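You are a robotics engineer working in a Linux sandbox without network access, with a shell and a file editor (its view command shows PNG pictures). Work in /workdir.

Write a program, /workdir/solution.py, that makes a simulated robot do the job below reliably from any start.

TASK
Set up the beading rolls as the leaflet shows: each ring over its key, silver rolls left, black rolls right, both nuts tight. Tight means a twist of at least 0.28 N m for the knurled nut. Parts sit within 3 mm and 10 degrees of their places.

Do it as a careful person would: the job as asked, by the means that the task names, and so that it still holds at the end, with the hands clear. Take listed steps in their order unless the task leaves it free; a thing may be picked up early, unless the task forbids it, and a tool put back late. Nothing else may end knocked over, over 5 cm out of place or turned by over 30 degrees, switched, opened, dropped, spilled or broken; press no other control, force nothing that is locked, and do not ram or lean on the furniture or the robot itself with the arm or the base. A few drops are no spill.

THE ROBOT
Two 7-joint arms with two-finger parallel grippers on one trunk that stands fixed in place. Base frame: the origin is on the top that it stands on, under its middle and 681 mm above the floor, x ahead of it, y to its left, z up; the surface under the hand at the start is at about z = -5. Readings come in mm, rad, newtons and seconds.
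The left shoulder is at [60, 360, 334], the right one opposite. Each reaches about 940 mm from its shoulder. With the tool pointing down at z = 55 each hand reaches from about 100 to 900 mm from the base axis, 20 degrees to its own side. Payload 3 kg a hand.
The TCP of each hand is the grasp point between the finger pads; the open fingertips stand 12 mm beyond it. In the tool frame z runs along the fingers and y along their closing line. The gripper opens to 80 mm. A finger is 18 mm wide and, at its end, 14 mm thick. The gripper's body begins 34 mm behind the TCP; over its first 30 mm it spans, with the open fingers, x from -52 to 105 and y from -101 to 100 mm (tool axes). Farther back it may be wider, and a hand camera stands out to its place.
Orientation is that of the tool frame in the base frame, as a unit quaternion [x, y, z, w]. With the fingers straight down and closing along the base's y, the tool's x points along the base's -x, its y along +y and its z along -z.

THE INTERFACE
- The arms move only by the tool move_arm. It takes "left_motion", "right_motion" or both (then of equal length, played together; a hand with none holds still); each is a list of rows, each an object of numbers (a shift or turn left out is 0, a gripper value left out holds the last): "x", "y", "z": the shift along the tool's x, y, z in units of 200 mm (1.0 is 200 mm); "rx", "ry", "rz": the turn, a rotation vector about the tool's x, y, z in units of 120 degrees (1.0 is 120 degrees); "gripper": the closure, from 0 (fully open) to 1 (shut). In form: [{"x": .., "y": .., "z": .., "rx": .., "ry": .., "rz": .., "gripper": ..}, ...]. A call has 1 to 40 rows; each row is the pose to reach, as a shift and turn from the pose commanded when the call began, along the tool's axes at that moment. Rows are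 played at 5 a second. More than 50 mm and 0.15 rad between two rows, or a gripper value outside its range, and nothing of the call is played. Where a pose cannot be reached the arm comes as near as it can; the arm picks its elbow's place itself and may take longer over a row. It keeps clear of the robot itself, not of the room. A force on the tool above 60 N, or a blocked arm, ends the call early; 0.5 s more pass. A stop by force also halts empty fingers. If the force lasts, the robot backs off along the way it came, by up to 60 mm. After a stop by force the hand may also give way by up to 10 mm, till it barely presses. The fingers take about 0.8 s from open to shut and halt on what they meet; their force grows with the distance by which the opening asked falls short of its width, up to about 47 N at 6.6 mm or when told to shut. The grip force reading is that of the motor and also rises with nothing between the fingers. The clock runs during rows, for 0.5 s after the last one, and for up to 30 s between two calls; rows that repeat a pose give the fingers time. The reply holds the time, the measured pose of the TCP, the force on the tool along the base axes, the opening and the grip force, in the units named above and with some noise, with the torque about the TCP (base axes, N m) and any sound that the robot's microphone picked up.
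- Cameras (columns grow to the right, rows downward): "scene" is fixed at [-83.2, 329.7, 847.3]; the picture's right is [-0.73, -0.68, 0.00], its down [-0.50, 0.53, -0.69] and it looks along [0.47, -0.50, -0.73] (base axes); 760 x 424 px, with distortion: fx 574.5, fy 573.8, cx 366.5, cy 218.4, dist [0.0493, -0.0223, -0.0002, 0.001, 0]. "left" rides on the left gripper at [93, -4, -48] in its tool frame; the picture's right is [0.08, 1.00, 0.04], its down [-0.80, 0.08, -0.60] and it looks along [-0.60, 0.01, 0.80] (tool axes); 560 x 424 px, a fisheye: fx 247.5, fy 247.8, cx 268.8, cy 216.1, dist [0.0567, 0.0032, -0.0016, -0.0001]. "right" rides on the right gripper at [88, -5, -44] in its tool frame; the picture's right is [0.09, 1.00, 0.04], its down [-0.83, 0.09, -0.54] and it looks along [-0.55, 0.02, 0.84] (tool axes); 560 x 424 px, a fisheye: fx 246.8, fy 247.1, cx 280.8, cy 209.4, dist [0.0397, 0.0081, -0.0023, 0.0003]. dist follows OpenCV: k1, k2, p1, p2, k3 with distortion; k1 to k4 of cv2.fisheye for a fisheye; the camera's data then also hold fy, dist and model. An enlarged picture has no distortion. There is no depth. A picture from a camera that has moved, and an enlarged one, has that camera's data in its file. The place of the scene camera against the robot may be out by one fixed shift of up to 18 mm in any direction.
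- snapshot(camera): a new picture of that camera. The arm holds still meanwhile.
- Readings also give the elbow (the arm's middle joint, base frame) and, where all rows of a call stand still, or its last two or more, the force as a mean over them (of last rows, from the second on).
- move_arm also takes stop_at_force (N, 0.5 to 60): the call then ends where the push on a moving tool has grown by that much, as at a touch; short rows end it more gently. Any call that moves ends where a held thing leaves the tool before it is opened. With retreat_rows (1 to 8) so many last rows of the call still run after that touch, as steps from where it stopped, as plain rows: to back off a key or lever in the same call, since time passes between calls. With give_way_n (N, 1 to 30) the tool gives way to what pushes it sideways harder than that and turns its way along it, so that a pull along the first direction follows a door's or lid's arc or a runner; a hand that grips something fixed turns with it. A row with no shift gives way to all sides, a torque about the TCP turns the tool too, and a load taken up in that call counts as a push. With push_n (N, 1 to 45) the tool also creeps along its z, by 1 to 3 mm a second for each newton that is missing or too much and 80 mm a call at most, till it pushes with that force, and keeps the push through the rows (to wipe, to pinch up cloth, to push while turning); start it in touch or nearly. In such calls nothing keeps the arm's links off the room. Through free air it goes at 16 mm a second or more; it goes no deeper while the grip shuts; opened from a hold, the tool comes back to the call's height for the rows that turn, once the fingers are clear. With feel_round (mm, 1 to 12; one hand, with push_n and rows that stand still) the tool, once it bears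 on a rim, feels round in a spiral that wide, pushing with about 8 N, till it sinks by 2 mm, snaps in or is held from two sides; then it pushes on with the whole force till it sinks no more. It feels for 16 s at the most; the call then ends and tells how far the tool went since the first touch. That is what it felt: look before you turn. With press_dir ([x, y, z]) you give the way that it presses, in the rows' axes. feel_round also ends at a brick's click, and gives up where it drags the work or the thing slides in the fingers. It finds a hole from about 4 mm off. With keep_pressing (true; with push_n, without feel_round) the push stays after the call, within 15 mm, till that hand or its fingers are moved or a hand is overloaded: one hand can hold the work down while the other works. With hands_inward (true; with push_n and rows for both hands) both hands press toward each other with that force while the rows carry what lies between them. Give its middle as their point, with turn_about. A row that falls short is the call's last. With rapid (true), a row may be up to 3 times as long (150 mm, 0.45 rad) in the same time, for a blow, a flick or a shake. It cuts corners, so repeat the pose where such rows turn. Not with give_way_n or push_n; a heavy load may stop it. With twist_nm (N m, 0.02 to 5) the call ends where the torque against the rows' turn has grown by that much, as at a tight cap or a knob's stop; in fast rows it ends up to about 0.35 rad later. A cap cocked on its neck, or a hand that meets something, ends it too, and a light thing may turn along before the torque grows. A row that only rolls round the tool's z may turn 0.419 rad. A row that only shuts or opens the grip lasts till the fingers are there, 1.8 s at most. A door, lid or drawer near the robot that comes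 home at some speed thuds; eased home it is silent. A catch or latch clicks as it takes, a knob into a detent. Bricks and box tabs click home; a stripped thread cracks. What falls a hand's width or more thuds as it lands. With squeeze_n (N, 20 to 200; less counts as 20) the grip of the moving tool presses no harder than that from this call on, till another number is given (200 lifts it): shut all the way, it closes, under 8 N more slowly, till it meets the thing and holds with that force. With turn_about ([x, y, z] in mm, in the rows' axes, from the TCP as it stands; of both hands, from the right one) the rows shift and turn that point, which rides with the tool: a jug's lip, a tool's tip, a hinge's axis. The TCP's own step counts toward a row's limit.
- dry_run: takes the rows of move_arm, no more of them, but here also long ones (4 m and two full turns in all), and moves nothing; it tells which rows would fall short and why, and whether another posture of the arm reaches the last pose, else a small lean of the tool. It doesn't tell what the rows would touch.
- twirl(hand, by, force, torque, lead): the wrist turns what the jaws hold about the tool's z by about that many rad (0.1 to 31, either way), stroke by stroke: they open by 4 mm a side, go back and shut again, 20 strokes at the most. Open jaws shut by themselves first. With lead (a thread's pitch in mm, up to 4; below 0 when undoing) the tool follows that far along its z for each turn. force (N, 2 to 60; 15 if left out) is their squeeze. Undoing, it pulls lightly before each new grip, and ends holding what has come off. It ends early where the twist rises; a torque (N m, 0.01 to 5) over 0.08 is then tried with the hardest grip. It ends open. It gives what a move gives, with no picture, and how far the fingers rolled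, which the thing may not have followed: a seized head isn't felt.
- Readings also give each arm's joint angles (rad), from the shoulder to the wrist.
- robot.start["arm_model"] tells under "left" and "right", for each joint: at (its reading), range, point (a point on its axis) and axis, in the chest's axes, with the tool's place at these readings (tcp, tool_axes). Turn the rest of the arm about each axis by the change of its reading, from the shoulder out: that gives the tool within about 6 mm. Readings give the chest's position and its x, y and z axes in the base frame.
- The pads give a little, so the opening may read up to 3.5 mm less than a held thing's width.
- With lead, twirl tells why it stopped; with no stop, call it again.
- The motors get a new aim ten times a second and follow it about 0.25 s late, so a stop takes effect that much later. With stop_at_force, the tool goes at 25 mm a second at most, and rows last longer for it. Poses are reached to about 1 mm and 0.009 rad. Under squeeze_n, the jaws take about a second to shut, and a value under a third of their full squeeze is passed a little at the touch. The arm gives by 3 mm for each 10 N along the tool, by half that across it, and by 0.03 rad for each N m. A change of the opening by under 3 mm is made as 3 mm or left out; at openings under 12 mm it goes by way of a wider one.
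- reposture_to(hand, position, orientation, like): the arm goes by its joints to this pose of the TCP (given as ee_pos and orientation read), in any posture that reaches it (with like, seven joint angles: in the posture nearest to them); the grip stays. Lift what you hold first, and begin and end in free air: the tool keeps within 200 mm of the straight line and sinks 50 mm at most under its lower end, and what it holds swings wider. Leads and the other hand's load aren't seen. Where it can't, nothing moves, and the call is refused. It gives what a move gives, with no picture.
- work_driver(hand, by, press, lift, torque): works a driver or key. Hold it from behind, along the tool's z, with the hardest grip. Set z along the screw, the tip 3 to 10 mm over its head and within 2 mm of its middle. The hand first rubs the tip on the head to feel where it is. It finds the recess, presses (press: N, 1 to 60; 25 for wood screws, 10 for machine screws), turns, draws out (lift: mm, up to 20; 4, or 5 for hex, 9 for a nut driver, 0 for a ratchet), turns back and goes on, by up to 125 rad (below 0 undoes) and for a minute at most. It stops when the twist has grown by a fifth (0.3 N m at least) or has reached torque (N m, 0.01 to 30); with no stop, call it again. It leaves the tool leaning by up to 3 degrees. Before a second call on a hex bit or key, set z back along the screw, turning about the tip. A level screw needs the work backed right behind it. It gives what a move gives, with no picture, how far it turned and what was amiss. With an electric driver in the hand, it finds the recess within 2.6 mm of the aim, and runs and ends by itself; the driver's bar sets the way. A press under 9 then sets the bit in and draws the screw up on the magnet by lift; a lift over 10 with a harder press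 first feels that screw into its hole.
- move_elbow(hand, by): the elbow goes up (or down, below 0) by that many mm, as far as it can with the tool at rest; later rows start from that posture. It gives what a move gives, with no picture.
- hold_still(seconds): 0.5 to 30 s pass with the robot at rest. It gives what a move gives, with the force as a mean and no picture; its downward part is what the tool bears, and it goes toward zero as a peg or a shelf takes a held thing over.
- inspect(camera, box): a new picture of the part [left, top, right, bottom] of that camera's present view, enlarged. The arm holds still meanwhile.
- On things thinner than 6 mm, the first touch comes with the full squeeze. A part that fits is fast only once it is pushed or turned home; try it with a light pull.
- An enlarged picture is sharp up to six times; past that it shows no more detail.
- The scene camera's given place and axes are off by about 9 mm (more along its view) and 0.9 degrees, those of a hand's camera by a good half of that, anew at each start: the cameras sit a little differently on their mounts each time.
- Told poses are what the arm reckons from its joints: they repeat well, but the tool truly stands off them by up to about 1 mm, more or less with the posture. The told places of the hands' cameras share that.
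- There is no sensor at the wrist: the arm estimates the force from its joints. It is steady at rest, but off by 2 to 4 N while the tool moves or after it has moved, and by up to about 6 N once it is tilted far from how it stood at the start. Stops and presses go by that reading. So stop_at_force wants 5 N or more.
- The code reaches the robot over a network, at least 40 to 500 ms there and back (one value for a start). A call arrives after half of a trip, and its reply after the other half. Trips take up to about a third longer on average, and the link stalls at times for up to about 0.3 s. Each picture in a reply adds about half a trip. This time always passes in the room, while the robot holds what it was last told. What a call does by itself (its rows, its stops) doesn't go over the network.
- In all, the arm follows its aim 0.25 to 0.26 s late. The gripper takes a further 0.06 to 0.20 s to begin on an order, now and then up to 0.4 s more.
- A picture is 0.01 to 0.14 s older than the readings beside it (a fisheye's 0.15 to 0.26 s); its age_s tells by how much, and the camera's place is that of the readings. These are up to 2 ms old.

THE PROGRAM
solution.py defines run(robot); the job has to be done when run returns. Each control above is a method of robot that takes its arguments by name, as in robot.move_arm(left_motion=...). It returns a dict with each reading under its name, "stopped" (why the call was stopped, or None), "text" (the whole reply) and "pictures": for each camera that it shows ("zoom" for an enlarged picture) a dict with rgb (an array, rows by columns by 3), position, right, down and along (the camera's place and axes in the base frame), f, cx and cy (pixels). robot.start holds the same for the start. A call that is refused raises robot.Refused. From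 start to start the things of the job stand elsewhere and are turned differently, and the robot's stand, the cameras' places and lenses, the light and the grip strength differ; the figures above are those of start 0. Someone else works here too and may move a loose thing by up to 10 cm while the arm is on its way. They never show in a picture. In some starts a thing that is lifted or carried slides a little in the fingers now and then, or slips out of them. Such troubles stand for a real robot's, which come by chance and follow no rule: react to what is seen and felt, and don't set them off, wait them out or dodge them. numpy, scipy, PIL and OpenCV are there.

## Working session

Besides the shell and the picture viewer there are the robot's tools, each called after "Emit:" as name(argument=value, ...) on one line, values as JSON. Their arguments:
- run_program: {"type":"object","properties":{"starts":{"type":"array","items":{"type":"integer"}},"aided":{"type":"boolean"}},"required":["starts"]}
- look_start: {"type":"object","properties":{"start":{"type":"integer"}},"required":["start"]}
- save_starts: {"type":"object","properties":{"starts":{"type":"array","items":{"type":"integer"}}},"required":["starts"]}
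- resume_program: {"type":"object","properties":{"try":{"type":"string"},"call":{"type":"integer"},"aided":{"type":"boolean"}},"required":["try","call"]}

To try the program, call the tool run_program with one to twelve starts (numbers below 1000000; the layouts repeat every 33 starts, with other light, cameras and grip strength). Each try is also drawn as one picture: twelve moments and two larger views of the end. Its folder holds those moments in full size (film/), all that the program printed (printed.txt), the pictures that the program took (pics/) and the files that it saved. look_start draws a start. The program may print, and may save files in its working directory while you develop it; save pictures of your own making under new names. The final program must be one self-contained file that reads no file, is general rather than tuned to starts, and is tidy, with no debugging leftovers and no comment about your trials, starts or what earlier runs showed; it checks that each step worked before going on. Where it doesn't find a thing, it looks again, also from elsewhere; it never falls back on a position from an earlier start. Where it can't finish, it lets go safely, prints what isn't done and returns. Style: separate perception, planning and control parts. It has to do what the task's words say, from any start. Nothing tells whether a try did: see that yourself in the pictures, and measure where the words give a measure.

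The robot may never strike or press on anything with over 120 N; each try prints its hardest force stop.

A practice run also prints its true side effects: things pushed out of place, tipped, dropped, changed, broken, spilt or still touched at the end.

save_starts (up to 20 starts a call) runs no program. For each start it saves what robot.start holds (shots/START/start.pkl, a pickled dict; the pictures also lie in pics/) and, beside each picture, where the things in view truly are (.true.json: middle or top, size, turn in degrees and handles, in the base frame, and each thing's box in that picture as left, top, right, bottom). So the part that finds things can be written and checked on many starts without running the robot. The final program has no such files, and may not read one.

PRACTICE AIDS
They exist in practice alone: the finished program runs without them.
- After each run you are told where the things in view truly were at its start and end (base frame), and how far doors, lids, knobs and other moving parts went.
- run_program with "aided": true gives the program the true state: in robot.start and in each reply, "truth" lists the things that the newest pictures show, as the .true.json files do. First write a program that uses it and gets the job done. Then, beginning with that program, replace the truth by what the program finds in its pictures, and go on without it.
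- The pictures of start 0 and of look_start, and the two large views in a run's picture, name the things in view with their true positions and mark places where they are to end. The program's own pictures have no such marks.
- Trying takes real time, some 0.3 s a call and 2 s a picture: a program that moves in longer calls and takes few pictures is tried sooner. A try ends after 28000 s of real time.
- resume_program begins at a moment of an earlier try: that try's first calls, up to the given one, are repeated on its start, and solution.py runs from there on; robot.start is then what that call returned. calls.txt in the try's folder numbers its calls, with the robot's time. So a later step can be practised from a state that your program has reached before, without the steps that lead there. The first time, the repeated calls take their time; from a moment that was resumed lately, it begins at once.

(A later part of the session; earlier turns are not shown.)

Emit:
resume_program(try="013_start2", call=300, aided=true)

```text
start 2: the program crashed; ended at 957 s after 106 calls; force stops 0; side effects: the hand isn't clear of br nut0; picture: runs/015_start2/film.png
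truly, at the start (base frame, mm): long spacer middle [412.0, -183.0, 11.0], turned -89.0 degrees; triple ridged roll middle [367.0, -249.0, 11.0], turned -152.0 degrees; short spacer middle [266.0, -300.0, 7.0], turned -80.0 degrees; twin ridged roll middle [417.0, 69.0, 13.0], turned -130.0 degrees; brass bush middle [301.0, 128.0, 7.0], turned 128.0 degrees; long spacer middle [467.0, 209.0, 11.0], turned 119.0 degrees; triple grooved roll middle [478.0, 141.0, 11.0], turned 113.0 degrees; short spacer middle [129.0, -68.0, 7.0], turned -30.0 degrees; twin grooved roll middle [178.0, -193.0, 13.0], turned -50.0 degrees; brass bush middle [235.0, -517.0, 7.0], turned -130.0 degrees; steady bridge middle [413.0, -463.0, 7.0], turned -144.0 degrees; rim guide middle [308.0, 207.0, 13.0], turned -65.0 degrees; knurled nut middle [244.0, -441.0, 8.0], turned -149.0 degrees; knurled nut middle [422.0, -327.0, 8.0], turned 41.0 degrees; leaflet middle [575.0, -119.0, 119.0], turned -89.0 degrees; deionised water jug middle [603.0, -548.0, 127.0], turned 121.0 degrees
truly, at the end (base frame, mm): long spacer middle [298.0, -159.0, 32.0], turned 90.0 degrees; triple ridged roll middle [296.0, -94.0, 57.0], turned -92.0 degrees; short spacer middle [296.0, -94.0, 77.0], turned -89.0 degrees; twin ridged roll middle [296.0, -94.0, 99.0], turned -88.0 degrees; brass bush middle [296.0, -93.0, 121.0], turned -88.0 degrees; long spacer middle [296.0, -93.0, 32.0], turned -88.0 degrees; triple grooved roll middle [298.0, -159.0, 57.0], turned -88.0 degrees; twin grooved roll middle [298.0, -159.0, 99.0], turned -89.0 degrees; brass bush middle [298.0, -159.0, 122.0], turned -89.0 degrees; steady bridge middle [297.0, -126.0, 137.0], turned -88.0 degrees; rim guide middle [308.0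, 207.0, 13.0], turned -65.0 degrees; knurled nut middle [298.0, -158.0, 164.0], turned -156.0 degrees; knurled nut middle [296.0, -94.0, 153.0], turned -149.0 degrees; leaflet middle [575.0, -119.0, 119.0], turned -89.0 degrees
Traceback (most recent call last):
  File "solution.py", line 2244, in fill
    elif self.fitter.fit(seat):
         ~~~~~~~~~~~~~~~^^^^^^
  File "solution.py", line 2190, in fit
    (self.screw_on if seat.kind.name == NUT.name else self.slide_on)(self.line_up(seat))
    ~~~~~~~~~~~~~~~~~~~~~~~~~~~~~~~~~~~~~~~~~~~~~~~~~~~~~~~~~~~~~~~~^^^^^^^^^^^^^^^^^^^^
  File "solution.py", line 2181, in screw_on
    rig.move(hand, rig.aim[hand].raised(50), step=15)
    ~~~~~~~~^^^^^^^^^^^^^^^^^^^^^^^^^^^^^^^^^^^^^^^^^
  File "solution.py", line 1762, in move
    self.check_hold(reply)
    ~~~~~~~~~~~~~~~^^^^^^^
  File "solution.py", line 1790, in check_hold
    raise Slipped("the part slipped out of the fingers")
<run_path>.Slipped: the part slipped out of the fingers

During handling of the above exception, another exception occurred:

Traceback (most recent call last):
  File "solution.py", line 2340, in run
    _run2(robot)
    ~~~~~^^^^^^^
  File "solution.py", line 2327, in run
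    t = _time.time(); _run(Recorder(robot)); log('real', _time.time() - t, 'cpu', _time.process_time())
                      ~~~~^^^^^^^^^^^^^^^^^
  File "solution.py", line 2273, in run
    job.assemble()
    ~~~~~~~~~~~~^^
  File "solution.py", line 2260, in assemble
    self.fill(seat)
    ~~~~~~~~~^^^^^^
  File "solution.py", line 2249, in fill
    self.fitter.last_seen = self.rig.pose(self.fitter.hold.hand).p
                                          ^^^^^^^^^^^^^^^^^^^^^
AttributeError: 'NoneType' object has no attribute 'hand'
```

```bash
cd /workdir && grep -v "stock\| way \| hop " runs/015_start2/log.txt | cut -c1-330
```

```text
[0 t0] === SEAT right brass bush cpu 1.03
[0 t0] approach right [ 235.71 -517.07   16.06] cost 3.76 [-1.06  0.08  0.38  2.76 -0.15  1.   -0.02]
[1 t0]     dry_run {'right hand would fall short': "row 24, 25, 26, 27, 28, 29, 30, 31, 32, 33, 34, 35, 36 (row 24: the arm would meet the robot's body; short by 5.0 mm and 3.107 rad; another posture of the arm reaches the last pose)"}
[2 t0]     dry_run {'right hand would fall short': "row 26 (row 26: the arm would meet the robot's body; short by 6.0 mm and 3.91 rad; another posture of the arm reaches the last pose)"}
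[3 t0]     dry_run {'right hand would fall short': 'row 24, 25, 26, 27, 28, 29, 30, 31, 32, 33, 34, 35, 36, 37 (row 24: joint 2, 7 at its end (1 is at the shoulder); short by 7.0 mm and 2.566 rad; another posture of the arm reaches the last pose)'}
[4 t0]     dry_run {'right hand would fall short': "row 24 (row 24: the arm would meet the robot's body; short by 19.0 mm and 3.718 rad; another posture of the arm reaches the last pose)"}
[5 t0]     dry_run {'right hand would fall short': "row 25 (row 25: the arm would meet the robot's body; short by 5.0 mm and 3.334 rad; another posture of the arm reaches the last pose)"}
[13 t558] measure brass bush [-0.26  0.48 -0.07] dz -0.07 dyaw -0.1 q 0.91
[15 t563] grasp -0.91
[16 t565] approach right [ 298.15 -157.9   130.55] cost 0.12 [ 0.43 -0.1   0.13  2.53  0.24  1.38  0.23]
[20 t570] held [0.03 0.22 0.26] [ 0.26  0.54 -0.52] q 0.81
[20 t570] tip [-0.62  1.15  0.  ] 0.24
[22 t572] slide [-0.36  0.48  0.15] [ 1.  -4.1  0.7]
[23 t575] slide [-0.16  0.28  0.57] [ 1.5 -2.1  2.6]
[27 t579] SEATED right brass bush [-0.07  0.41  0.78] -0.51 q 0.73
[27 t579] === SEAT steady bridge cpu 2.65
[27 t579] approach right [ 414.18 -462.2    13.08] cost 2.32 [-0.21  0.08 -0.07  2.82  0.02  0.25 -0.92]
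[32 t585] measure steady bridge [-0.44  0.2  -0.62] dz -0.62 dyaw 0.03 q 0.94
[34 t590] grasp 0.09
[35 t592] approach right [ 297.19 -125.5   142.97] cost 1.33 [ 0.55 -0.46  0.27  2.9   0.18  0.7  -0.95]
[39 t597] held [0.19 0.04 0.27] [-0.03 -0.05 -0.04] q 0.8
[39 t597] tip [-1.33 -1.15  0.  ] 0.15
[41 t600] slide [-0.22  0.01 -0.17] [-0.7 -1.7 -2. ]
[42 t601] slide [-0.02  0.01  0.56] [ 1.2 -1.8 -2.8]
[46 t605] SEATED steady bridge [-0.08 -0.35 -0.31] -0.12 q 0.51
[46 t605] === SEAT left knurled nut cpu 3.37
[46 t605] approach right [ 421.94 -326.23   13.08] cost 2.18 [ 0.06  0.07  0.03  2.83 -0.01  0.24 -0.95]
[51 t612] measure knurled nut [-0.4   0.07  0.09] dz 0.09 dyaw 0.0 q 0.77
[53 t617] grasp -1.01
[54 t619] approach right [296.23 -93.11 158.36] cost 0.76 [ 0.69 -0.37  0.17  2.83  0.1   0.68 -2.13]
[58 t625] held [0.21 0.03 0.41] [ 0.17 -0.    0.  ] q 0.78
[58 t625] tip [-0.37  0.3   0.  ] 0.98
[60 t628]     move_arm {'stopped': 'stopped in row 7 (right hand): the force on the tool changed by as much as was asked'}
[60 t628] nut on tip [-0.16 -0.06 11.92] [ 1.3 -0.5 -0.4] [ 0.23 -0.33  0.7   2.84  0.38  0.59 -2.33]
[61 t694]     twirl {'fingers rolled': 20.001, 'strokes': 7}
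[61 t694] twirl [-0.06  0.34  6.82] [ 1.  -2.4  0.8] [ 0.17  0.34 -0.13] [ 0.1  -0.35  0.84  2.83  0.49  0.6   1.9 ] 49.2
[62 t756]     twirl {'fingers rolled': 15.882, 'strokes': 6}
[62 t756] twirl [-0.16 -0.26  0.72] [ 0.7 -0.5  1.6] [-0.08  0.26  0.04] [ 0.06 -0.34  0.89  2.85  0.51  0.56  2.07] 48.1
[63 t813]     twirl {'stopped': 'the twist at the wrist rose to the torque asked for', 'fingers rolled': 6.772, 'strokes': 6}
[63 t813] twirl [ 0.04 -0.16 -1.08] [ 1.5 -1.8  0.2] [ 0.02  0.28 -0.14] [ 0.77 -0.23  0.09  2.86  0.03  0.5  -2.07] 48.1
[66 t815] SEATED left knurled nut [-0.28  0.07 -0.07] 0.0 q 0.9
[66 t815] === SEAT right knurled nut cpu 6.23
[66 t815] approach right [ 244.9  -440.02   15.96] cost 2.08 [-0.16  0.06 -0.28  2.82  0.08  1.04  0.01]
[67 t815]     dry_run {'right hand would fall short': "row 26 (row 26: the arm would meet the robot's body; short by 13.0 mm and 4.398 rad; another posture of the arm reaches the last pose)"}
[68 t815]     dry_run {'right hand would fall short': "row 25 (row 25: the arm would meet the robot's body; short by 4.0 mm and 4.241 rad; another posture of the arm reaches the last pose)"}
[69 t815]     dry_run {'right hand would fall short': "row 29 (row 29: the arm would meet the robot's body; short by 15.0 mm and 4.363 rad; another posture of the arm reaches the last pose)"}
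[70 t815]     dry_run {'right hand would fall short': "row 29 (row 29: the arm would meet the robot's body; short by 7.0 mm and 4.014 rad; another posture of the arm reaches the last pose)"}
[71 t815]     dry_run {'right hand would fall short': "row 26 (row 26: the arm would meet the robot's body; short by 17.0 mm and 4.206 rad; another posture of the arm reaches the last pose)"}
[79 t832] measure knurled nut [-0.62 -0.12  0.03] dz 0.03 dyaw 0.0 q 0.72
[81 t837] grasp -0.61
[82 t839] approach right [ 300.   -400.     15.96] cost 5.14 [-0.08  0.14 -0.03  2.69 -0.08  1.08 -0.04]
[86 t843] held [-0.21  0.12 -0.2 ] [ 0.08  0.49 -0.  ] q 0.7
[89 t850] approach right [ 300.   -400.     13.08] cost 5.31 [-0.92  0.24  0.94  2.71  2.53 -0.34 -1.51]
[89 t850] BLOCKED <run_path>.Blocked: the right arm found no way
[89 t850] approach right [ 300.   -400.     13.08] cost 5.42 [-0.92  0.24  0.93  2.71  2.54 -0.34 -2.92]
[89 t850] BLOCKED <run_path>.Blocked: the right arm found no way
[89 t850] approach right [ 300.   -400.     13.08] cost 5.43 [ 0.59  0.24 -0.93  2.71 -2.54 -0.34 -1.25]
[89 t850] BLOCKED <run_path>.Blocked: the right arm found no way
[89 t850] approach right [ 300.   -400.     13.08] cost 5.44 [ 0.59  0.24 -0.93  2.71 -2.54 -0.34 -0.73]
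[89 t850] BLOCKED <run_path>.Blocked: the right arm found no way
[89 t850] TROUBLE Blocked('no arm gets there')
[89 t850] approach right [ 300.   -400.     13.08] cost 5.29 [-0.92  0.24  0.93  2.71  2.54 -0.34  0.05]
[89 t850] BLOCKED <run_path>.Blocked: the right arm found no way
[89 t850] approach right [ 300.   -400.     13.08] cost 5.33 [-0.9   0.23  0.9   2.71  2.56 -0.34  0.72]
[89 t850] BLOCKED <run_path>.Blocked: the right arm found no way
[89 t850] approach right [ 300.   -400.     13.08] cost 5.44 [ 0.59  0.24 -0.94  2.71 -2.53 -0.34 -0.21]
[89 t850] BLOCKED <run_path>.Blocked: the right arm found no way
[89 t850] approach right [ 300.   -400.     13.08] cost 5.45 [-0.91  0.24  0.92  2.71  2.54 -0.34 -2.4 ]
[89 t850] BLOCKED <run_path>.Blocked: the right arm found no way
[89 t850] TROUBLE Blocked('no arm gets there')
[89 t850] approach right [ 300.   -400.     13.08] cost 5.34 [-0.9   0.23  0.9   2.71  2.56 -0.34  1.24]
[89 t850] BLOCKED <run_path>.Blocked: the right arm found no way
[89 t850] approach right [ 300.   -400.     13.08] cost 5.46 [ 0.59  0.24 -0.93  2.71 -2.54 -0.34 -1.77]
[89 t850] BLOCKED <run_path>.Blocked: the right arm found no way
[89 t850] approach right [ 300.   -400.     13.08] cost 5.48 [ 0.57  0.24 -0.91  2.71 -2.55 -0.34  1.56]
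[89 t850] BLOCKED <run_path>.Blocked: the right arm found no way
[89 t850] approach right [ 300.   -400.     13.08] cost 5.51 [ 0.58  0.24 -0.92  2.71 -2.54 -0.34 -2.29]
[89 t850] BLOCKED <run_path>.Blocked: the right arm found no way
[89 t850] TROUBLE Blocked('no arm gets there')
[89 t850] approach right [ 300.   -400.     13.08] cost 5.37 [-0.92  0.24  0.93  2.71  2.54 -0.34 -0.47]
[89 t850] BLOCKED <run_path>.Blocked: the right arm found no way
[89 t850] approach right [ 300.   -400.     13.08] cost 5.39 [-0.92  0.24  0.93  2.71  2.54 -0.34 -0.99]
[89 t850] BLOCKED <run_path>.Blocked: the right arm found no way
[89 t850] approach right [ 300.   -400.     13.08] cost 5.51 [ 0.55  0.23 -0.89  2.71 -2.57 -0.34  0.36]
[89 t850] BLOCKED <run_path>.Blocked: the right arm found no way
[89 t850] approach right [ 300.   -400.     13.08] cost 5.52 [ 0.57  0.23 -0.91  2.71 -2.56 -0.34  1.04]
[89 t850] BLOCKED <run_path>.Blocked: the right arm found no way
[89 t850] TROUBLE Blocked('no arm gets there')
[89 t850] approach right [ 300.   -400.     13.08] cost 5.53 [ 0.58  0.24 -0.92  2.71 -2.55 -0.34 -2.82]
[89 t850] BLOCKED <run_path>.Blocked: the right arm found no way
[89 t850] approach right [ 300.   -400.     13.08] cost 5.96 [-0.92  0.24  0.93  2.71  2.54 -0.34 -3.44]
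[89 t850] BLOCKED <run_path>.Blocked: the right arm found no way
[89 t850] approach right [ 300.   -400.     13.08] cost 6.64 [-1.3   0.48  1.39  2.83  1.98 -0.52  0.31]
[89 t850] BLOCKED <run_path>.Blocked: the right arm found no way
[89 t850] approach right [ 300.   -400.     13.08] cost 6.72 [-1.31  0.48  1.4   2.83  1.97 -0.52 -0.21]
[89 t850] BLOCKED <run_path>.Blocked: the right arm found no way
[89 t850] TROUBLE Blocked('no arm gets there')
[89 t850] approach right [ 300.   -400.     13.08] cost 6.7 [-1.3   0.48  1.39  2.83  1.98 -0.52 -2.66]
[89 t850] BLOCKED <run_path>.Blocked: the right arm found no way
[89 t850] approach right [ 300.   -400.     13.08] cost 6.74 [-1.31  0.49  1.4   2.83  1.97 -0.52 -0.73]
[89 t850] BLOCKED <run_path>.Blocked: the right arm found no way
[89 t850] approach right [ 300.   -400.     13.08] cost 6.78 [-1.31  0.49  1.4   2.83  1.97 -0.53 -1.25]
[89 t850] BLOCKED <run_path>.Blocked: the right arm found no way
[89 t850] approach right [ 300.   -400.     13.08] cost 6.81 [-1.31  0.49  1.4   2.83  1.96 -0.53  1.19]
[89 t850] BLOCKED <run_path>.Blocked: the right arm found no way
[89 t850] TROUBLE Blocked('no arm gets there')
[89 t850] approach right [ 300.   -400.     13.08] cost 6.93 [-1.31  0.49  1.4   2.83  1.96 -0.53 -1.77]
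[89 t850] BLOCKED <run_path>.Blocked: the right arm found no way
[89 t850] approach right [ 300.   -400.     13.08] cost 6.95 [-1.31  0.48  1.4   2.83  1.97 -0.52 -3.18]
[89 t850] BLOCKED <run_path>.Blocked: the right arm found no way
[89 t850] approach right [ 300.   -400.     13.08] cost 7.46 [ 1.83 -0.49 -1.74  2.83  1.96 -0.53  0.67]
[89 t850] BLOCKED <run_path>.Blocked: the right arm found no way
[89 t850] approach right [ 300.   -400.     13.08] cost 7.5 [ 1.83 -0.49 -1.74  2.83  1.97 -0.53 -1.25]
[89 t850] BLOCKED <run_path>.Blocked: the right arm found no way
[89 t850] TROUBLE Blocked('no arm gets there')
[89 t850] approach right [ 300.   -400.     13.08] cost 7.5 [ 1.83 -0.49 -1.74  2.83  1.97 -0.52 -0.73]
[89 t850] BLOCKED <run_path>.Blocked: the right arm found no way
[89 t850] approach right [ 300.   -400.     13.08] cost 7.54 [ 1.84 -0.48 -1.75  2.83  1.98 -0.52 -2.66]
[89 t850] BLOCKED <run_path>.Blocked: the right arm found no way
[89 t850] approach right [ 300.   -400.     13.08] cost 7.55 [ 1.83 -0.5  -1.74  2.83  1.96 -0.53  0.15]
[89 t850] BLOCKED <run_path>.Blocked: the right arm found no way
[89 t850] approach right [ 300.   -400.     13.08] cost 7.6 [ 1.83 -0.49 -1.74  2.83  1.96 -0.53 -1.77]
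[89 t850] BLOCKED <run_path>.Blocked: the right arm found no way
[89 t850] TROUBLE Blocked('no arm gets there')
[89 t850] approach right [ 300.   -400.     13.08] cost 7.75 [ 1.84 -0.48 -1.75  2.83  1.97 -0.52 -3.18]
[89 t850] BLOCKED <run_path>.Blocked: the right arm found no way
[89 t850] approach right [ 300.   -400.     16.06] cost 7.8 [-0.21  0.09  0.04  2.73  0.    1.01  0.01]
[94 t883] measure knurled nut [ 0.16 -0.2   0.27] dz 0.27 dyaw 0.0 q 0.6
[96 t888] grasp -1.01
[97 t890] approach right [ 298.15 -157.9   161.34] cost 0.08 [ 0.48 -0.07  0.2   2.48  0.04  1.42  0.02]
[101 t895] held [0.08 0.15 0.38] [-0.29  0.12  0.01] q 0.65
[101 t895] tip [2.6 2.9 0. ] 0.14
[103 t898]     move_arm {'stopped': 'stopped in row 9 (right hand): the force on the tool changed by as much as was asked'}
[103 t898] nut on tip [-0.59  0.13 12.11] [ 2.5 -5.   2.4] [0.41 0.   0.28 2.51 0.03 1.33 0.03]
[104 t956]     twirl {'stopped': 'the grip shut on nothing', 'fingers rolled': 1.571, 'strokes': 2}
[104 t956] twirl [11.01  9.63 13.31] [ 3.6 -2.9  1.7] [-0.06  0.43 -0.41] [ 0.38  0.06  0.31  2.43  0.01  1.37 -1.56] 19.6
[105 t957]     move_arm {'stopped': 'stopped in row 3 (right hand): the held thing left the tool'}
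[105 t957] TROUBLE Slipped('the part slipped out of the fingers')
```

```bash
cd /workdir && ls && wc -l src/*.py
```

```text
dev
exp
pics
runs
shots
solution.py
src
start0
view
    38 src/00_head.py
   172 src/10_geometry.py
    35 src/12_solid.py
    91 src/20_camera.py
   198 src/22_image.py
   178 src/24_fixture.py
   262 src/26_parts.py
    84 src/28_closeup.py
   108 src/30_room.py
   156 src/40_planner.py
   132 src/42_router.py
   246 src/44_grips.py
   111 src/50_control.py
   103 src/54_mover.py
   122 src/60_scout.py
   155 src/64_fitter.py
    86 src/70_job.py
    50 src/95_dev.py
  2327 total
```

```bash
cd /workdir && cat src/00_head.py src/10_geometry.py src/12_solid.py src/20_camera.py src/22_image.py
```

```text
"""Sets up the beading roll set: keyed rings, bridge, nuts and rim guide, in the leaflet's order.

The file has five parts: geometry, perception, planning, control and the job itself.
Lengths are in mm, angles in rad and places in the base frame unless a name says otherwise.
"""
import itertools
from dataclasses import dataclass, field, replace

import cv2
import numpy as np
from scipy import ndimage
from scipy.optimize import least_squares
from scipy.spatial.transform import Rotation

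HANDS = ("left", "right")
DEG = np.pi / 180
UP = np.array([0.0, 0.0, 1.0])


class Trouble(Exception):
    """A step did not work; the message says which and how."""


class Blocked(Trouble):
    """An arm cannot get where it is to go."""


class Slipped(Trouble):
    """A held part has left the fingers."""


class Hopeless(Exception):
    """The job cannot go on; the message says why."""


def other_hand(hand):
    return HANDS[hand == "left"]

# ======================================================================================
# Geometry
# ======================================================================================

def unit(v):
    v = np.asarray(v, float)
    return v / np.maximum(np.linalg.norm(v, axis=-1, keepdims=True), 1e-12)


def wrap(angle, period=2 * np.pi):
    return (angle + period / 2) % period - period / 2


def rot_y(angle):
    c, s = np.cos(angle), np.sin(angle)
    m = np.zeros(np.shape(angle) + (3, 3))
    m[..., 0, 0], m[..., 0, 2], m[..., 2, 0], m[..., 2, 2], m[..., 1, 1] = c, s, -s, c, 1
    return m


def rot_z(angle):
    c, s = np.cos(angle), np.sin(angle)
    m = np.zeros(np.shape(angle) + (3, 3))
    m[..., 0, 0], m[..., 0, 1], m[..., 1, 0], m[..., 1, 1], m[..., 2, 2] = c, -s, s, c, 1
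    return m


def from_rotvec(v):
    return Rotation.from_rotvec(np.reshape(v, (-1, 3))).as_matrix().reshape(np.shape(v) + (3,))


def to_rotvec(m):
    return Rotation.from_matrix(m).as_rotvec()


def tool_axes(yaw, pitch=0.0):
    """Fingers down, camera facing along `yaw`; a positive pitch swings the camera over the fingers."""
    return rot_z(yaw) @ rot_y(np.pi + pitch)


class Pose:
    """A frame: its origin p and its axes, the columns of R."""

    def __init__(self, p=(0, 0, 0), R=None):
        self.p = np.array(p, float)
        self.R = np.eye(3) if R is None else np.array(R, float)

    def __matmul__(self, other):
        return Pose(self.p + self.R @ other.p, self.R @ other.R)

    def inverse(self):
        return Pose(-self.R.T @ self.p, self.R.T)

    def apply(self, points):
        return np.asarray(points, float) @ self.R.T + self.p

    def local(self, points):
        return (np.asarray(points, float) - self.p) @ self.R

    def shifted(self, by):
        return Pose(self.p + by, self.R)

    def raised(self, by):
        return Pose(self.p + by * UP, self.R)

    def toward(self, other, share):
        turn = from_rotvec(share * to_rotvec(self.R.T @ other.R))
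        return Pose(self.p + share * (other.p - self.p), self.R @ turn)

    def gap(self, other):
        """The distance and the angle to another pose."""
        return np.linalg.norm(other.p - self.p), np.linalg.norm(to_rotvec(self.R.T @ other.R))

    @property
    def yaw(self):
        return np.arctan2(self.R[1, 0], self.R[0, 0])

    @property
    def tilt(self):
        return np.arccos(np.clip(self.R[2, 2], -1, 1))


def circle(radius, z, angles):
    return np.stack([radius * np.cos(angles), radius * np.sin(angles), np.full(len(angles), float(z))], -1)


def segment(a, b, count, trim=0.0):
    return np.array(a, float) + np.linspace(trim, 1 - trim, count)[:, None] * np.subtract(b, a)


class Arm:
    """Kinematics of one arm. Its joints turn about z, y, z, y, z, y, z; postures may come in batches."""

    UPPER = np.array([82.5, 0.0, 316.0])
    FORE = np.array([-82.5, 0.0, 384.0])
    WRIST = np.array([-88.0, 0.0, 207.0])
    LEAST_BEND = 0.65

    def __init__(self, model, chest):
        self.shoulder = np.array(model["point"][0]) + [0, 0, chest[2]]
        side = np.sign(model["axis"][0][2])
        self.sense = np.array([side, 1, side, 1, side, 1, side])
        self.low, self.high = np.array(model["range"]).T
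        self.low[3] = max(self.low[3], self.LEAST_BEND)

    def chain(self, q):
        """The axes of the seven links, and the places of the elbow, the wrist and the TCP."""
        q = np.asarray(q, float) * self.sense
        axes = [rot_z(q[..., 0])]
        for i in range(1, 7):
            axes.append(axes[-1] @ (rot_y if i % 2 else rot_z)(q[..., i]))
        elbow = self.shoulder + axes[2] @ self.UPPER
        wrist = elbow + axes[3] @ self.FORE
        return axes, elbow, wrist, wrist + axes[5] @ self.WRIST

    def pose(self, q):
        axes, _, _, tcp = self.chain(q)
        return Pose(tcp, axes[6])

    def slack(self, q):
        """How far the joint that is nearest to an end of its range is from it."""
        return np.minimum(q - self.low, self.high - q).min(-1)

    def postures(self, p, R, samples=72):
        """Postures that reach the poses (p, R), each with the index of the pose that it reaches."""
        last = np.linspace(self.low[6], self.high[6], samples) * self.sense[6]
        hand = R[:, None] @ rot_z(-last)
        span = p[:, None] - hand @ self.WRIST - self.shoulder
        upper, fore = np.linalg.norm(self.UPPER), np.linalg.norm(self.FORE)
        cos_bend = ((span ** 2).sum(-1) - upper ** 2 - fore ** 2) / (2 * upper * fore)
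        straight = np.arctan2(self.UPPER[0], self.UPPER[2]) - np.arctan2(self.FORE[0], self.FORE[2])
        bend = straight + np.arccos(np.clip(cos_bend, -1, 1))
        in_fore = rot_y(-bend) @ self.UPPER + self.FORE
        in_hand = np.einsum("nkij,nki->nkj", hand, span)
        sin_roll = -in_hand[..., 1] / in_fore[..., 0]
        index, k = np.nonzero((np.abs(cos_bend) < 0.985) & (np.abs(sin_roll) < 1))
        hand, bend, in_fore, in_hand = hand[index, k], bend[index, k], in_fore[index, k], in_hand[index, k]
        first_roll = np.arcsin(sin_roll[index, k])
        found = []
        for roll in (first_roll, wrap(np.pi - first_roll)):
            flex = np.arctan2(in_fore[:, 0] * np.cos(roll), in_fore[:, 2]) - np.arctan2(in_hand[:, 0], in_hand[:, 2])
            flex = wrap(flex - 1.3) + 1.3
            m = hand @ rot_y(-flex) @ rot_z(-roll) @ rot_y(-bend)
            for s in (1, -1):
                found.append(np.stack([np.arctan2(s * m[:, 1, 2], s * m[:, 0, 2]),
                                       s * np.arccos(np.clip(m[:, 2, 2], -1, 1)),
                                       np.arctan2(s * m[:, 2, 1], -s * m[:, 2, 0]),
                                       bend, roll, flex, last[k]], -1) * self.sense)
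        q, index = np.concatenate(found), np.tile(index, 4)
        inside = self.slack(q) > 0.03
        return q[inside], index[inside]

    def follow(self, q, p, R, rounds=3):
        """The postures in which short straight moves from q to the poses (p, R) end."""
        for _ in range(rounds):
            axes, elbow, wrist, tcp = self.chain(q)
            pivots = [self.shoulder] * 3 + [elbow, wrist, wrist, tcp]
            spin = np.stack([axes[i][..., 1 if i % 2 else 2] for i in range(7)], -2)
            lever = np.stack([tcp - pivot for pivot in pivots], -2) / 1000
            rates = np.concatenate([np.cross(spin, lever), spin], -1)
            error = np.concatenate([(p - tcp) / 1000, to_rotvec(R @ np.swapaxes(axes[6], -1, -2))], -1)
            normal = np.swapaxes(rates, -1, -2) @ rates + 1e-5 * np.eye(6)
            q = q + self.sense * (rates @ np.linalg.solve(normal, error[..., None]))[..., 0]
        return q

    def strain(self, q):
        """A cost that is low for a plain elbow-up posture with all joints well inside their ranges."""
        room = np.maximum(np.minimum(q - self.low, self.high - q), 0)
        twist = 0.35 * q[..., 2] ** 2 + 0.25 * q[..., 4] ** 2 + 0.1 * q[..., 0] ** 2
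        return twist + 3 * np.exp(-room / 0.12).sum(-1)


@dataclass
class Solid:
    """An upright prism from the bench up to `top`: a rectangle of half sides `half`, grown by `radius`."""
    centre: tuple
    top: float
    radius: float = 0.0
    half: tuple = (0.0, 0.0)
    yaw: float = 0.0

    @property
    def reach(self):
        return np.hypot(*self.half) + self.radius

    def distance_in_plan(self, points):
        flat = np.abs((points[..., :2] - self.centre[:2]) @ rot_z(self.yaw)[:2, :2]) - self.half
        outside = np.maximum(flat, 0)
        return np.hypot(outside[..., 0], outside[..., 1]) + np.minimum(flat.max(-1), 0) - self.radius

    def distance(self, points):
        across, above = self.distance_in_plan(points), points[..., 2] - self.top
        return np.hypot(np.maximum(across, 0), np.maximum(above, 0)) + np.minimum(np.maximum(across, above), 0)


def pedestal_solids(shoulder):
    x, y, z = shoulder
    return [Solid((x, y), z, 60), Solid((x - 43, y), 60, 40, (75, 50)), Solid((x - 30, y), 140, 55, (38, 12))]


def mount_solid(shoulder):
    return Solid((shoulder[0] - 23, shoulder[1]), 0, 0, (108, 105))


MAST_SOLIDS = [Solid((0, 0), 70, 52), Solid((0, 0), 150, 42, (28, 0)), Solid((-25, 0), 900, 30, (25, 8))]


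# ======================================================================================
# Perception: cameras
# ======================================================================================

SIGHT_RISE = 15 * DEG  # the middle of the view that the fingers leave free lies this far off the optical axis


class Lens:
    """Maps between pixels and directions in a camera's own frame (pinhole or fisheye)."""

    def __init__(self, picture):
        self.focal = np.array([picture["f"], picture.get("fy", picture["f"])], float)
        self.centre = np.array([picture["cx"], picture["cy"]], float)
        self.fisheye = np.array(picture["dist"][:4]) if picture.get("model") == "fisheye" else None
        self.size = np.array(picture["rgb"].shape[1::-1])

    def pixels(self, points):
        if self.fisheye is None:
            scale = 1 / np.maximum(points[..., 2], 1e-3)
        else:
            off_axis = np.hypot(points[..., 0], points[..., 1]) + 1e-9
            angle = np.arctan2(off_axis, points[..., 2])
            square = np.minimum(angle, 1.5) ** 2
            scale = angle * (1 + square * np.polyval(self.fisheye[::-1], square)) / off_axis
        return points[..., :2] * scale[..., None] * self.focal + self.centre

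    def covers(self, pixels, margin=0):
        return ((pixels >= margin) & (pixels <= self.size - 1 - margin)).all(-1)


def told_camera_pose(picture):
    axes = np.array([picture["right"], picture["down"], picture["along"]], float).T
    return Pose(picture["position"], Rotation.from_matrix(axes).as_matrix())


class HandCamera:
    """A hand's camera: how it is told to sit on the tool, and the correction that calibration finds."""

    def __init__(self, picture, tool):
        self.lens = Lens(picture)
        self.told_mount = tool.inverse() @ told_camera_pose(picture)
        self.correction = Pose()
        self.doubt = 12.0

    @property
    def mount(self):
        return self.told_mount @ self.correction


class View:
    """One enlarged picture of a hand's camera, with the place it was taken from."""

    def __init__(self, picture, camera, opening):
        self.rgb = np.ascontiguousarray(picture["rgb"], np.uint8)
        self.lens = Lens(picture)
        self.camera = camera
        self.opening = opening
        self.told = told_camera_pose(picture)
        self.shares = self.open = None

    @property
    def pose(self):
        return self.told @ self.camera.correction

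    @property
    def tool(self):
        return self.told @ self.camera.told_mount.inverse()

    def project(self, points):
        return self.lens.pixels(self.pose.local(points))

    def rays(self, pixels):
        flat = (np.asarray(pixels, float) - self.lens.centre) / self.lens.focal
        return unit(np.concatenate([flat, np.ones(flat.shape[:-1] + (1,))], -1)) @ self.pose.R.T

    def on_plane(self, pixels, z):
        rays, eye = self.rays(pixels), self.pose.p
        return eye + rays * ((z - eye[2]) / np.minimum(rays[..., 2], -1e-3))[..., None]

    def pixels_per_mm(self, point):
        return self.lens.focal[0] / max(self.pose.local(point)[2], 1.0)

    def sample(self, image, pixels):
        """The values of an image of this view's size at these pixels; zero outside it."""
        flat = np.clip(pixels, -5, 5000).reshape(-1, 2).astype(np.float32)
        padded = np.zeros((-(-len(flat) // 1024) * 1024, 2), np.float32)
        padded[:len(flat)] = flat
        values = cv2.remap(np.asarray(image, np.float32), padded.reshape(-1, 1024, 2), None, cv2.INTER_LINEAR)
        return values.reshape((len(padded),) + image.shape[2:])[:len(flat)].reshape(pixels.shape[:-1] + image.shape[2:])


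# ======================================================================================
# Perception: colours and edges
# ======================================================================================

def chroma(rgb):
    """Colour without brightness: the logarithms of green over red and of blue over green."""
    return np.diff(np.log(np.asarray(rgb, np.float32) + 6), axis=-1)


def ramp(value, low, high):
    return np.clip((value - low) / (high - low), 0, 1)


class Palette:
    """Sorts pixels by colour, with white and the mat's green as they look in this light."""

    def __init__(self, views):
        colours = np.concatenate([cv2.GaussianBlur(v.rgb, (0, 0), 1.5)[::4, ::4].reshape(-1, 3) for v in views])
        tones, green = chroma(colours), colours[:, 1]
        pale = (np.abs(tones) < 0.25).all(1) & (tones @ [1, -1] < 0.2) & (colours.max(1) < 245)
        self.white = np.median(tones[pale & (green >= np.percentile(green[pale], 60))], 0)
        tones = tones - self.white
        greenish = (tones[:, 0] > 0.1) & (tones @ [1, -1] > 0.18) & (np.abs(tones) < 0.7).all(1)
        self.mat = np.median(tones[greenish], 0)

    def shares(self, view):
        """For each colour an image that tells, from 0 to 1, how much each pixel has it."""
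        if view.shares is None:
            rgb = cv2.GaussianBlur(view.rgb.astype(np.float32), (0, 0), 0.8)
            tone = chroma(rgb) - self.white
            cool, size = tone.sum(-1), np.linalg.norm(self.mat)
            along, across = tone @ self.mat / size ** 2, np.abs(tone @ (self.mat[::-1] * [1, -1])) / size
            blue = ramp(np.minimum(tone[..., 1], 0.6 * cool), 0.12, 0.26)
            warm, yellowness = ramp(-cool, 0.25, 0.45), tone[..., 1] / np.minimum(cool, -0.01)
            mat = ramp(along, 0.4, 0.65) * ramp(across, 0.3, 0.18) * (1 - warm) * (1 - blue)
            brass, red = warm * ramp(yellowness, 0.55, 0.68), warm * ramp(yellowness, 0.33, 0.22)
            grey = np.clip(1 - mat - blue - warm, 0, 1)
            mat_level = np.median(rgb[mat > 0.5, 1]) if (mat > 0.5).mean() > 0.02 else 80.0
            view.shares = {"mat": mat, "blue": blue, "brass": brass, "red": red, "orange": warm - brass - red,
                           "grey": grey, "lightness": rgb[..., 1] / mat_level}
            view.shares = {name: image.astype(np.float32) for name, image in view.shares.items()}
        return view.shares


def seen_in(view, points, margin=2):
    return view.lens.covers(view.project(points), margin) & ~hidden_by_fingers(view, points)


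def mean_over_views(views, images, points):
    """What the images show at these points, as a mean over the views that see them, and their number."""
    total, count = np.zeros(points.shape[:-1], np.float32), np.zeros(points.shape[:-1], np.float32)
    for view, image in zip(views, images):
        pixels = view.project(points)
        weight = view.sample(open_pixels(view), pixels)
        total += weight * view.sample(image, pixels)
        count += weight
    return total / np.maximum(count, 1e-3), count


def open_pixels(view):
    """An image that is 1 where the view is not blocked by the hand's fingers."""
    if view.open is None:
        coarse = np.stack(np.meshgrid(*(np.arange(1.5, size, 4) for size in view.lens.size)), -1)
        blocked = hidden_by_fingers(view, view.pose.p + 400 * view.rays(coarse))
        view.open = cv2.resize(1 - blocked.astype(np.float32), tuple(view.lens.size.tolist()))
    return view.open


def bench_grid(x_range, y_range, z, pitch):
    x, y = np.meshgrid(np.arange(*x_range, pitch), np.arange(*y_range, pitch), indexing="ij")
    return np.stack([x, y, np.full(x.shape, z)], -1).astype(float)


def ring_kernel(inner, outer):
    """A filter that averages over a ring, its radii in pixels."""
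    steps = np.arange(-int(outer) - 1, int(outer) + 2)
    radius = np.hypot(*np.meshgrid(steps, steps))
    kernel = np.clip(np.minimum(outer - radius, radius - inner if inner else 1) + 0.5, 0, 1)
    return (kernel / kernel.sum()).astype(np.float32)


def hidden_by_fingers(view, points):
    """Which points a finger of the camera's own hand hides."""
    eye = view.camera.mount.p
    sight = view.tool.local(points) - eye
    sight = np.where(np.abs(sight) < 1e-6, 1e-6, sight)
    hidden = np.zeros(sight.shape[:-1], bool)
    half, slack = view.opening / 2, view.camera.doubt
    for side in (-1, 1):
        for low, high in (((-9, half, -10), (9, half + 14, 12)), ((-11, half + 6, -40), (11, half + 27, -6))):
            ends = (np.array([np.subtract(low, slack), np.add(high, slack)]) * [1, side, 1] - eye)
            first, second = ends[0] / sight, ends[1] / sight
            enter, leave = np.minimum(first, second).max(-1), np.maximum(first, second).min(-1)
            hidden |= (enter < leave) & (enter < 1)
    return hidden


class Edges:
    """The edges of one view, to be compared with outlines: arrays of points and tangents, (..., 2, 3)."""

    def __init__(self, view, blur=1.0):
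        self.view = view
        shade = cv2.GaussianBlur(np.log(view.rgb.astype(np.float32) + 12), (0, 0), blur)
        self.slopes = [cv2.Sobel(shade, cv2.CV_32F, *order, scale=blur / 8) for order in ((1, 0), (0, 1))]
        self.grain = max(float(np.median(np.linalg.norm(np.dstack(self.slopes)[::4, ::4], axis=-1))), 0.004)

    def normals(self, outline):
        pixels = self.view.project(outline[..., 0, :])
        along = unit(self.view.project(outline[..., 0, :] + 0.05 * outline[..., 1, :]) - pixels)
        return pixels, along[..., ::-1] * [1, -1]

    def strength(self, pixels, normals):
        """How strongly the colour changes along the normals, in units of the picture's grain."""
        dx, dy = (self.view.sample(slope, pixels) for slope in self.slopes)
        nx, ny = normals[..., :1], normals[..., 1:]
        across, along = np.linalg.norm(dx * nx + dy * ny, axis=-1), np.linalg.norm(dx * ny - dy * nx, axis=-1)
        return np.maximum(across - along, 0) / self.grain

    def visible(self, outline):
        return seen_in(self.view, outline[..., 0, :], 3)

    def support(self, outline):
        """From 0 to 1: how well edges bear out each point of an outline."""
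        strength = self.strength(*self.normals(outline))
        return strength ** 2 / (strength ** 2 + 9)

    def best_shift(self, outline, reach):
        """The shift in the picture, up to `reach` pixels, that lays an outline best on edges, and its support."""
        pixels, normals = self.normals(outline)
        best = np.zeros(2)
        for steps in (np.arange(-reach, reach + 0.1, 1.0), np.arange(-1, 1.01, 0.2)):
            shifts = best + np.stack(np.meshgrid(steps, steps), -1).reshape(-1, 2)
            strength = self.strength(pixels + shifts[:, None], normals)
            scores = (strength / (strength + 8)).mean(1)
            best = shifts[scores.argmax()]
        return best, scores.max()

    def nearest(self, outline, reach):
        """For each point of an outline the best edge within `reach` pixels: its place, normal and weight."""
        pixels, normals = self.normals(outline)
        offsets = np.linspace(-reach, reach, int(4 * reach) + 3)
        strength = self.strength(pixels[:, None] + offsets[:, None] * normals[:, None], normals[:, None])
        before, middle, after = strength[:, :-2], strength[:, 1:-1], strength[:, 2:]
        merit = middle / (middle + 6) * np.exp(-(offsets[1:-1] / reach) ** 2)
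        merit = np.where((middle >= before) & (middle > after), merit, 0)
        at = np.arange(len(pixels)), merit.argmax(1)
        between = 0.5 * (after[at] - before[at]) / np.maximum(2 * middle[at] - before[at] - after[at], 1e-6)
        offset = offsets[1:-1][at[1]] + np.clip(between, -1, 1) * (offsets[1] - offsets[0])
        weight = np.where(merit[at] > 0, middle[at] ** 2 / (middle[at] ** 2 + 9), 0)
        return pixels + offset[:, None] * normals, normals, weight


def arc_outline(radius, z, angles, centre=(0, 0)):
    points = circle(radius, z, angles) + [centre[0], centre[1], 0]
    return np.stack([points, circle(1, 0, angles + np.pi / 2)], 1)


def line_outline(a, b, count, trim=0.1):
    return np.stack([segment(a, b, count, trim), np.tile(unit(np.subtract(b, a)), (count, 1))], 1)


def placed(outline, pose):
    return outline @ pose.R.T + np.array([pose.p, np.zeros(3)])


def full_turn(count):
    return np.arange(count) * 2 * np.pi / count


def fit_outline(edge_sets, outline_of, guess, doubt, reaches):
    """Adjusts the numbers `guess`, each good to about `doubt`, till outline_of(numbers, view) lies on edges.

    Returns the numbers and, for each view, how well each visible point is borne out (NaN if hidden).
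    """
    guess, doubt = np.array(guess, float), np.array(doubt, float)
    change = np.zeros(len(guess))

    def misses(matches, numbers):
        return [((edges.view.project(outline_of(numbers, edges.view)[:, 0]) - found) * normals).sum(-1)
                for edges, found, normals, _, _ in matches]

    def residuals(trial, matches):
        apart = misses(matches, guess + trial * doubt)
        return np.concatenate([miss * match[3] * match[4] for miss, match in zip(apart, matches)] + [0.5 * trial])

    for reach in reaches:
        matches = []
        for edges in edge_sets:
            outline = outline_of(guess + change * doubt, edges.view)
            matches.append((edges, *edges.nearest(outline, reach), edges.visible(outline)))
        change = least_squares(residuals, change, loss="cauchy", f_scale=max(0.2 * reach, 0.5), max_nfev=8,
                               args=(matches,)).x
    numbers = guess + change * doubt
    borne = [np.where(match[4], match[3] * np.exp(-(miss / (0.6 * reaches[-1])) ** 2), np.nan)
             for miss, match in zip(misses(matches, numbers), matches)]
    return numbers, borne
```

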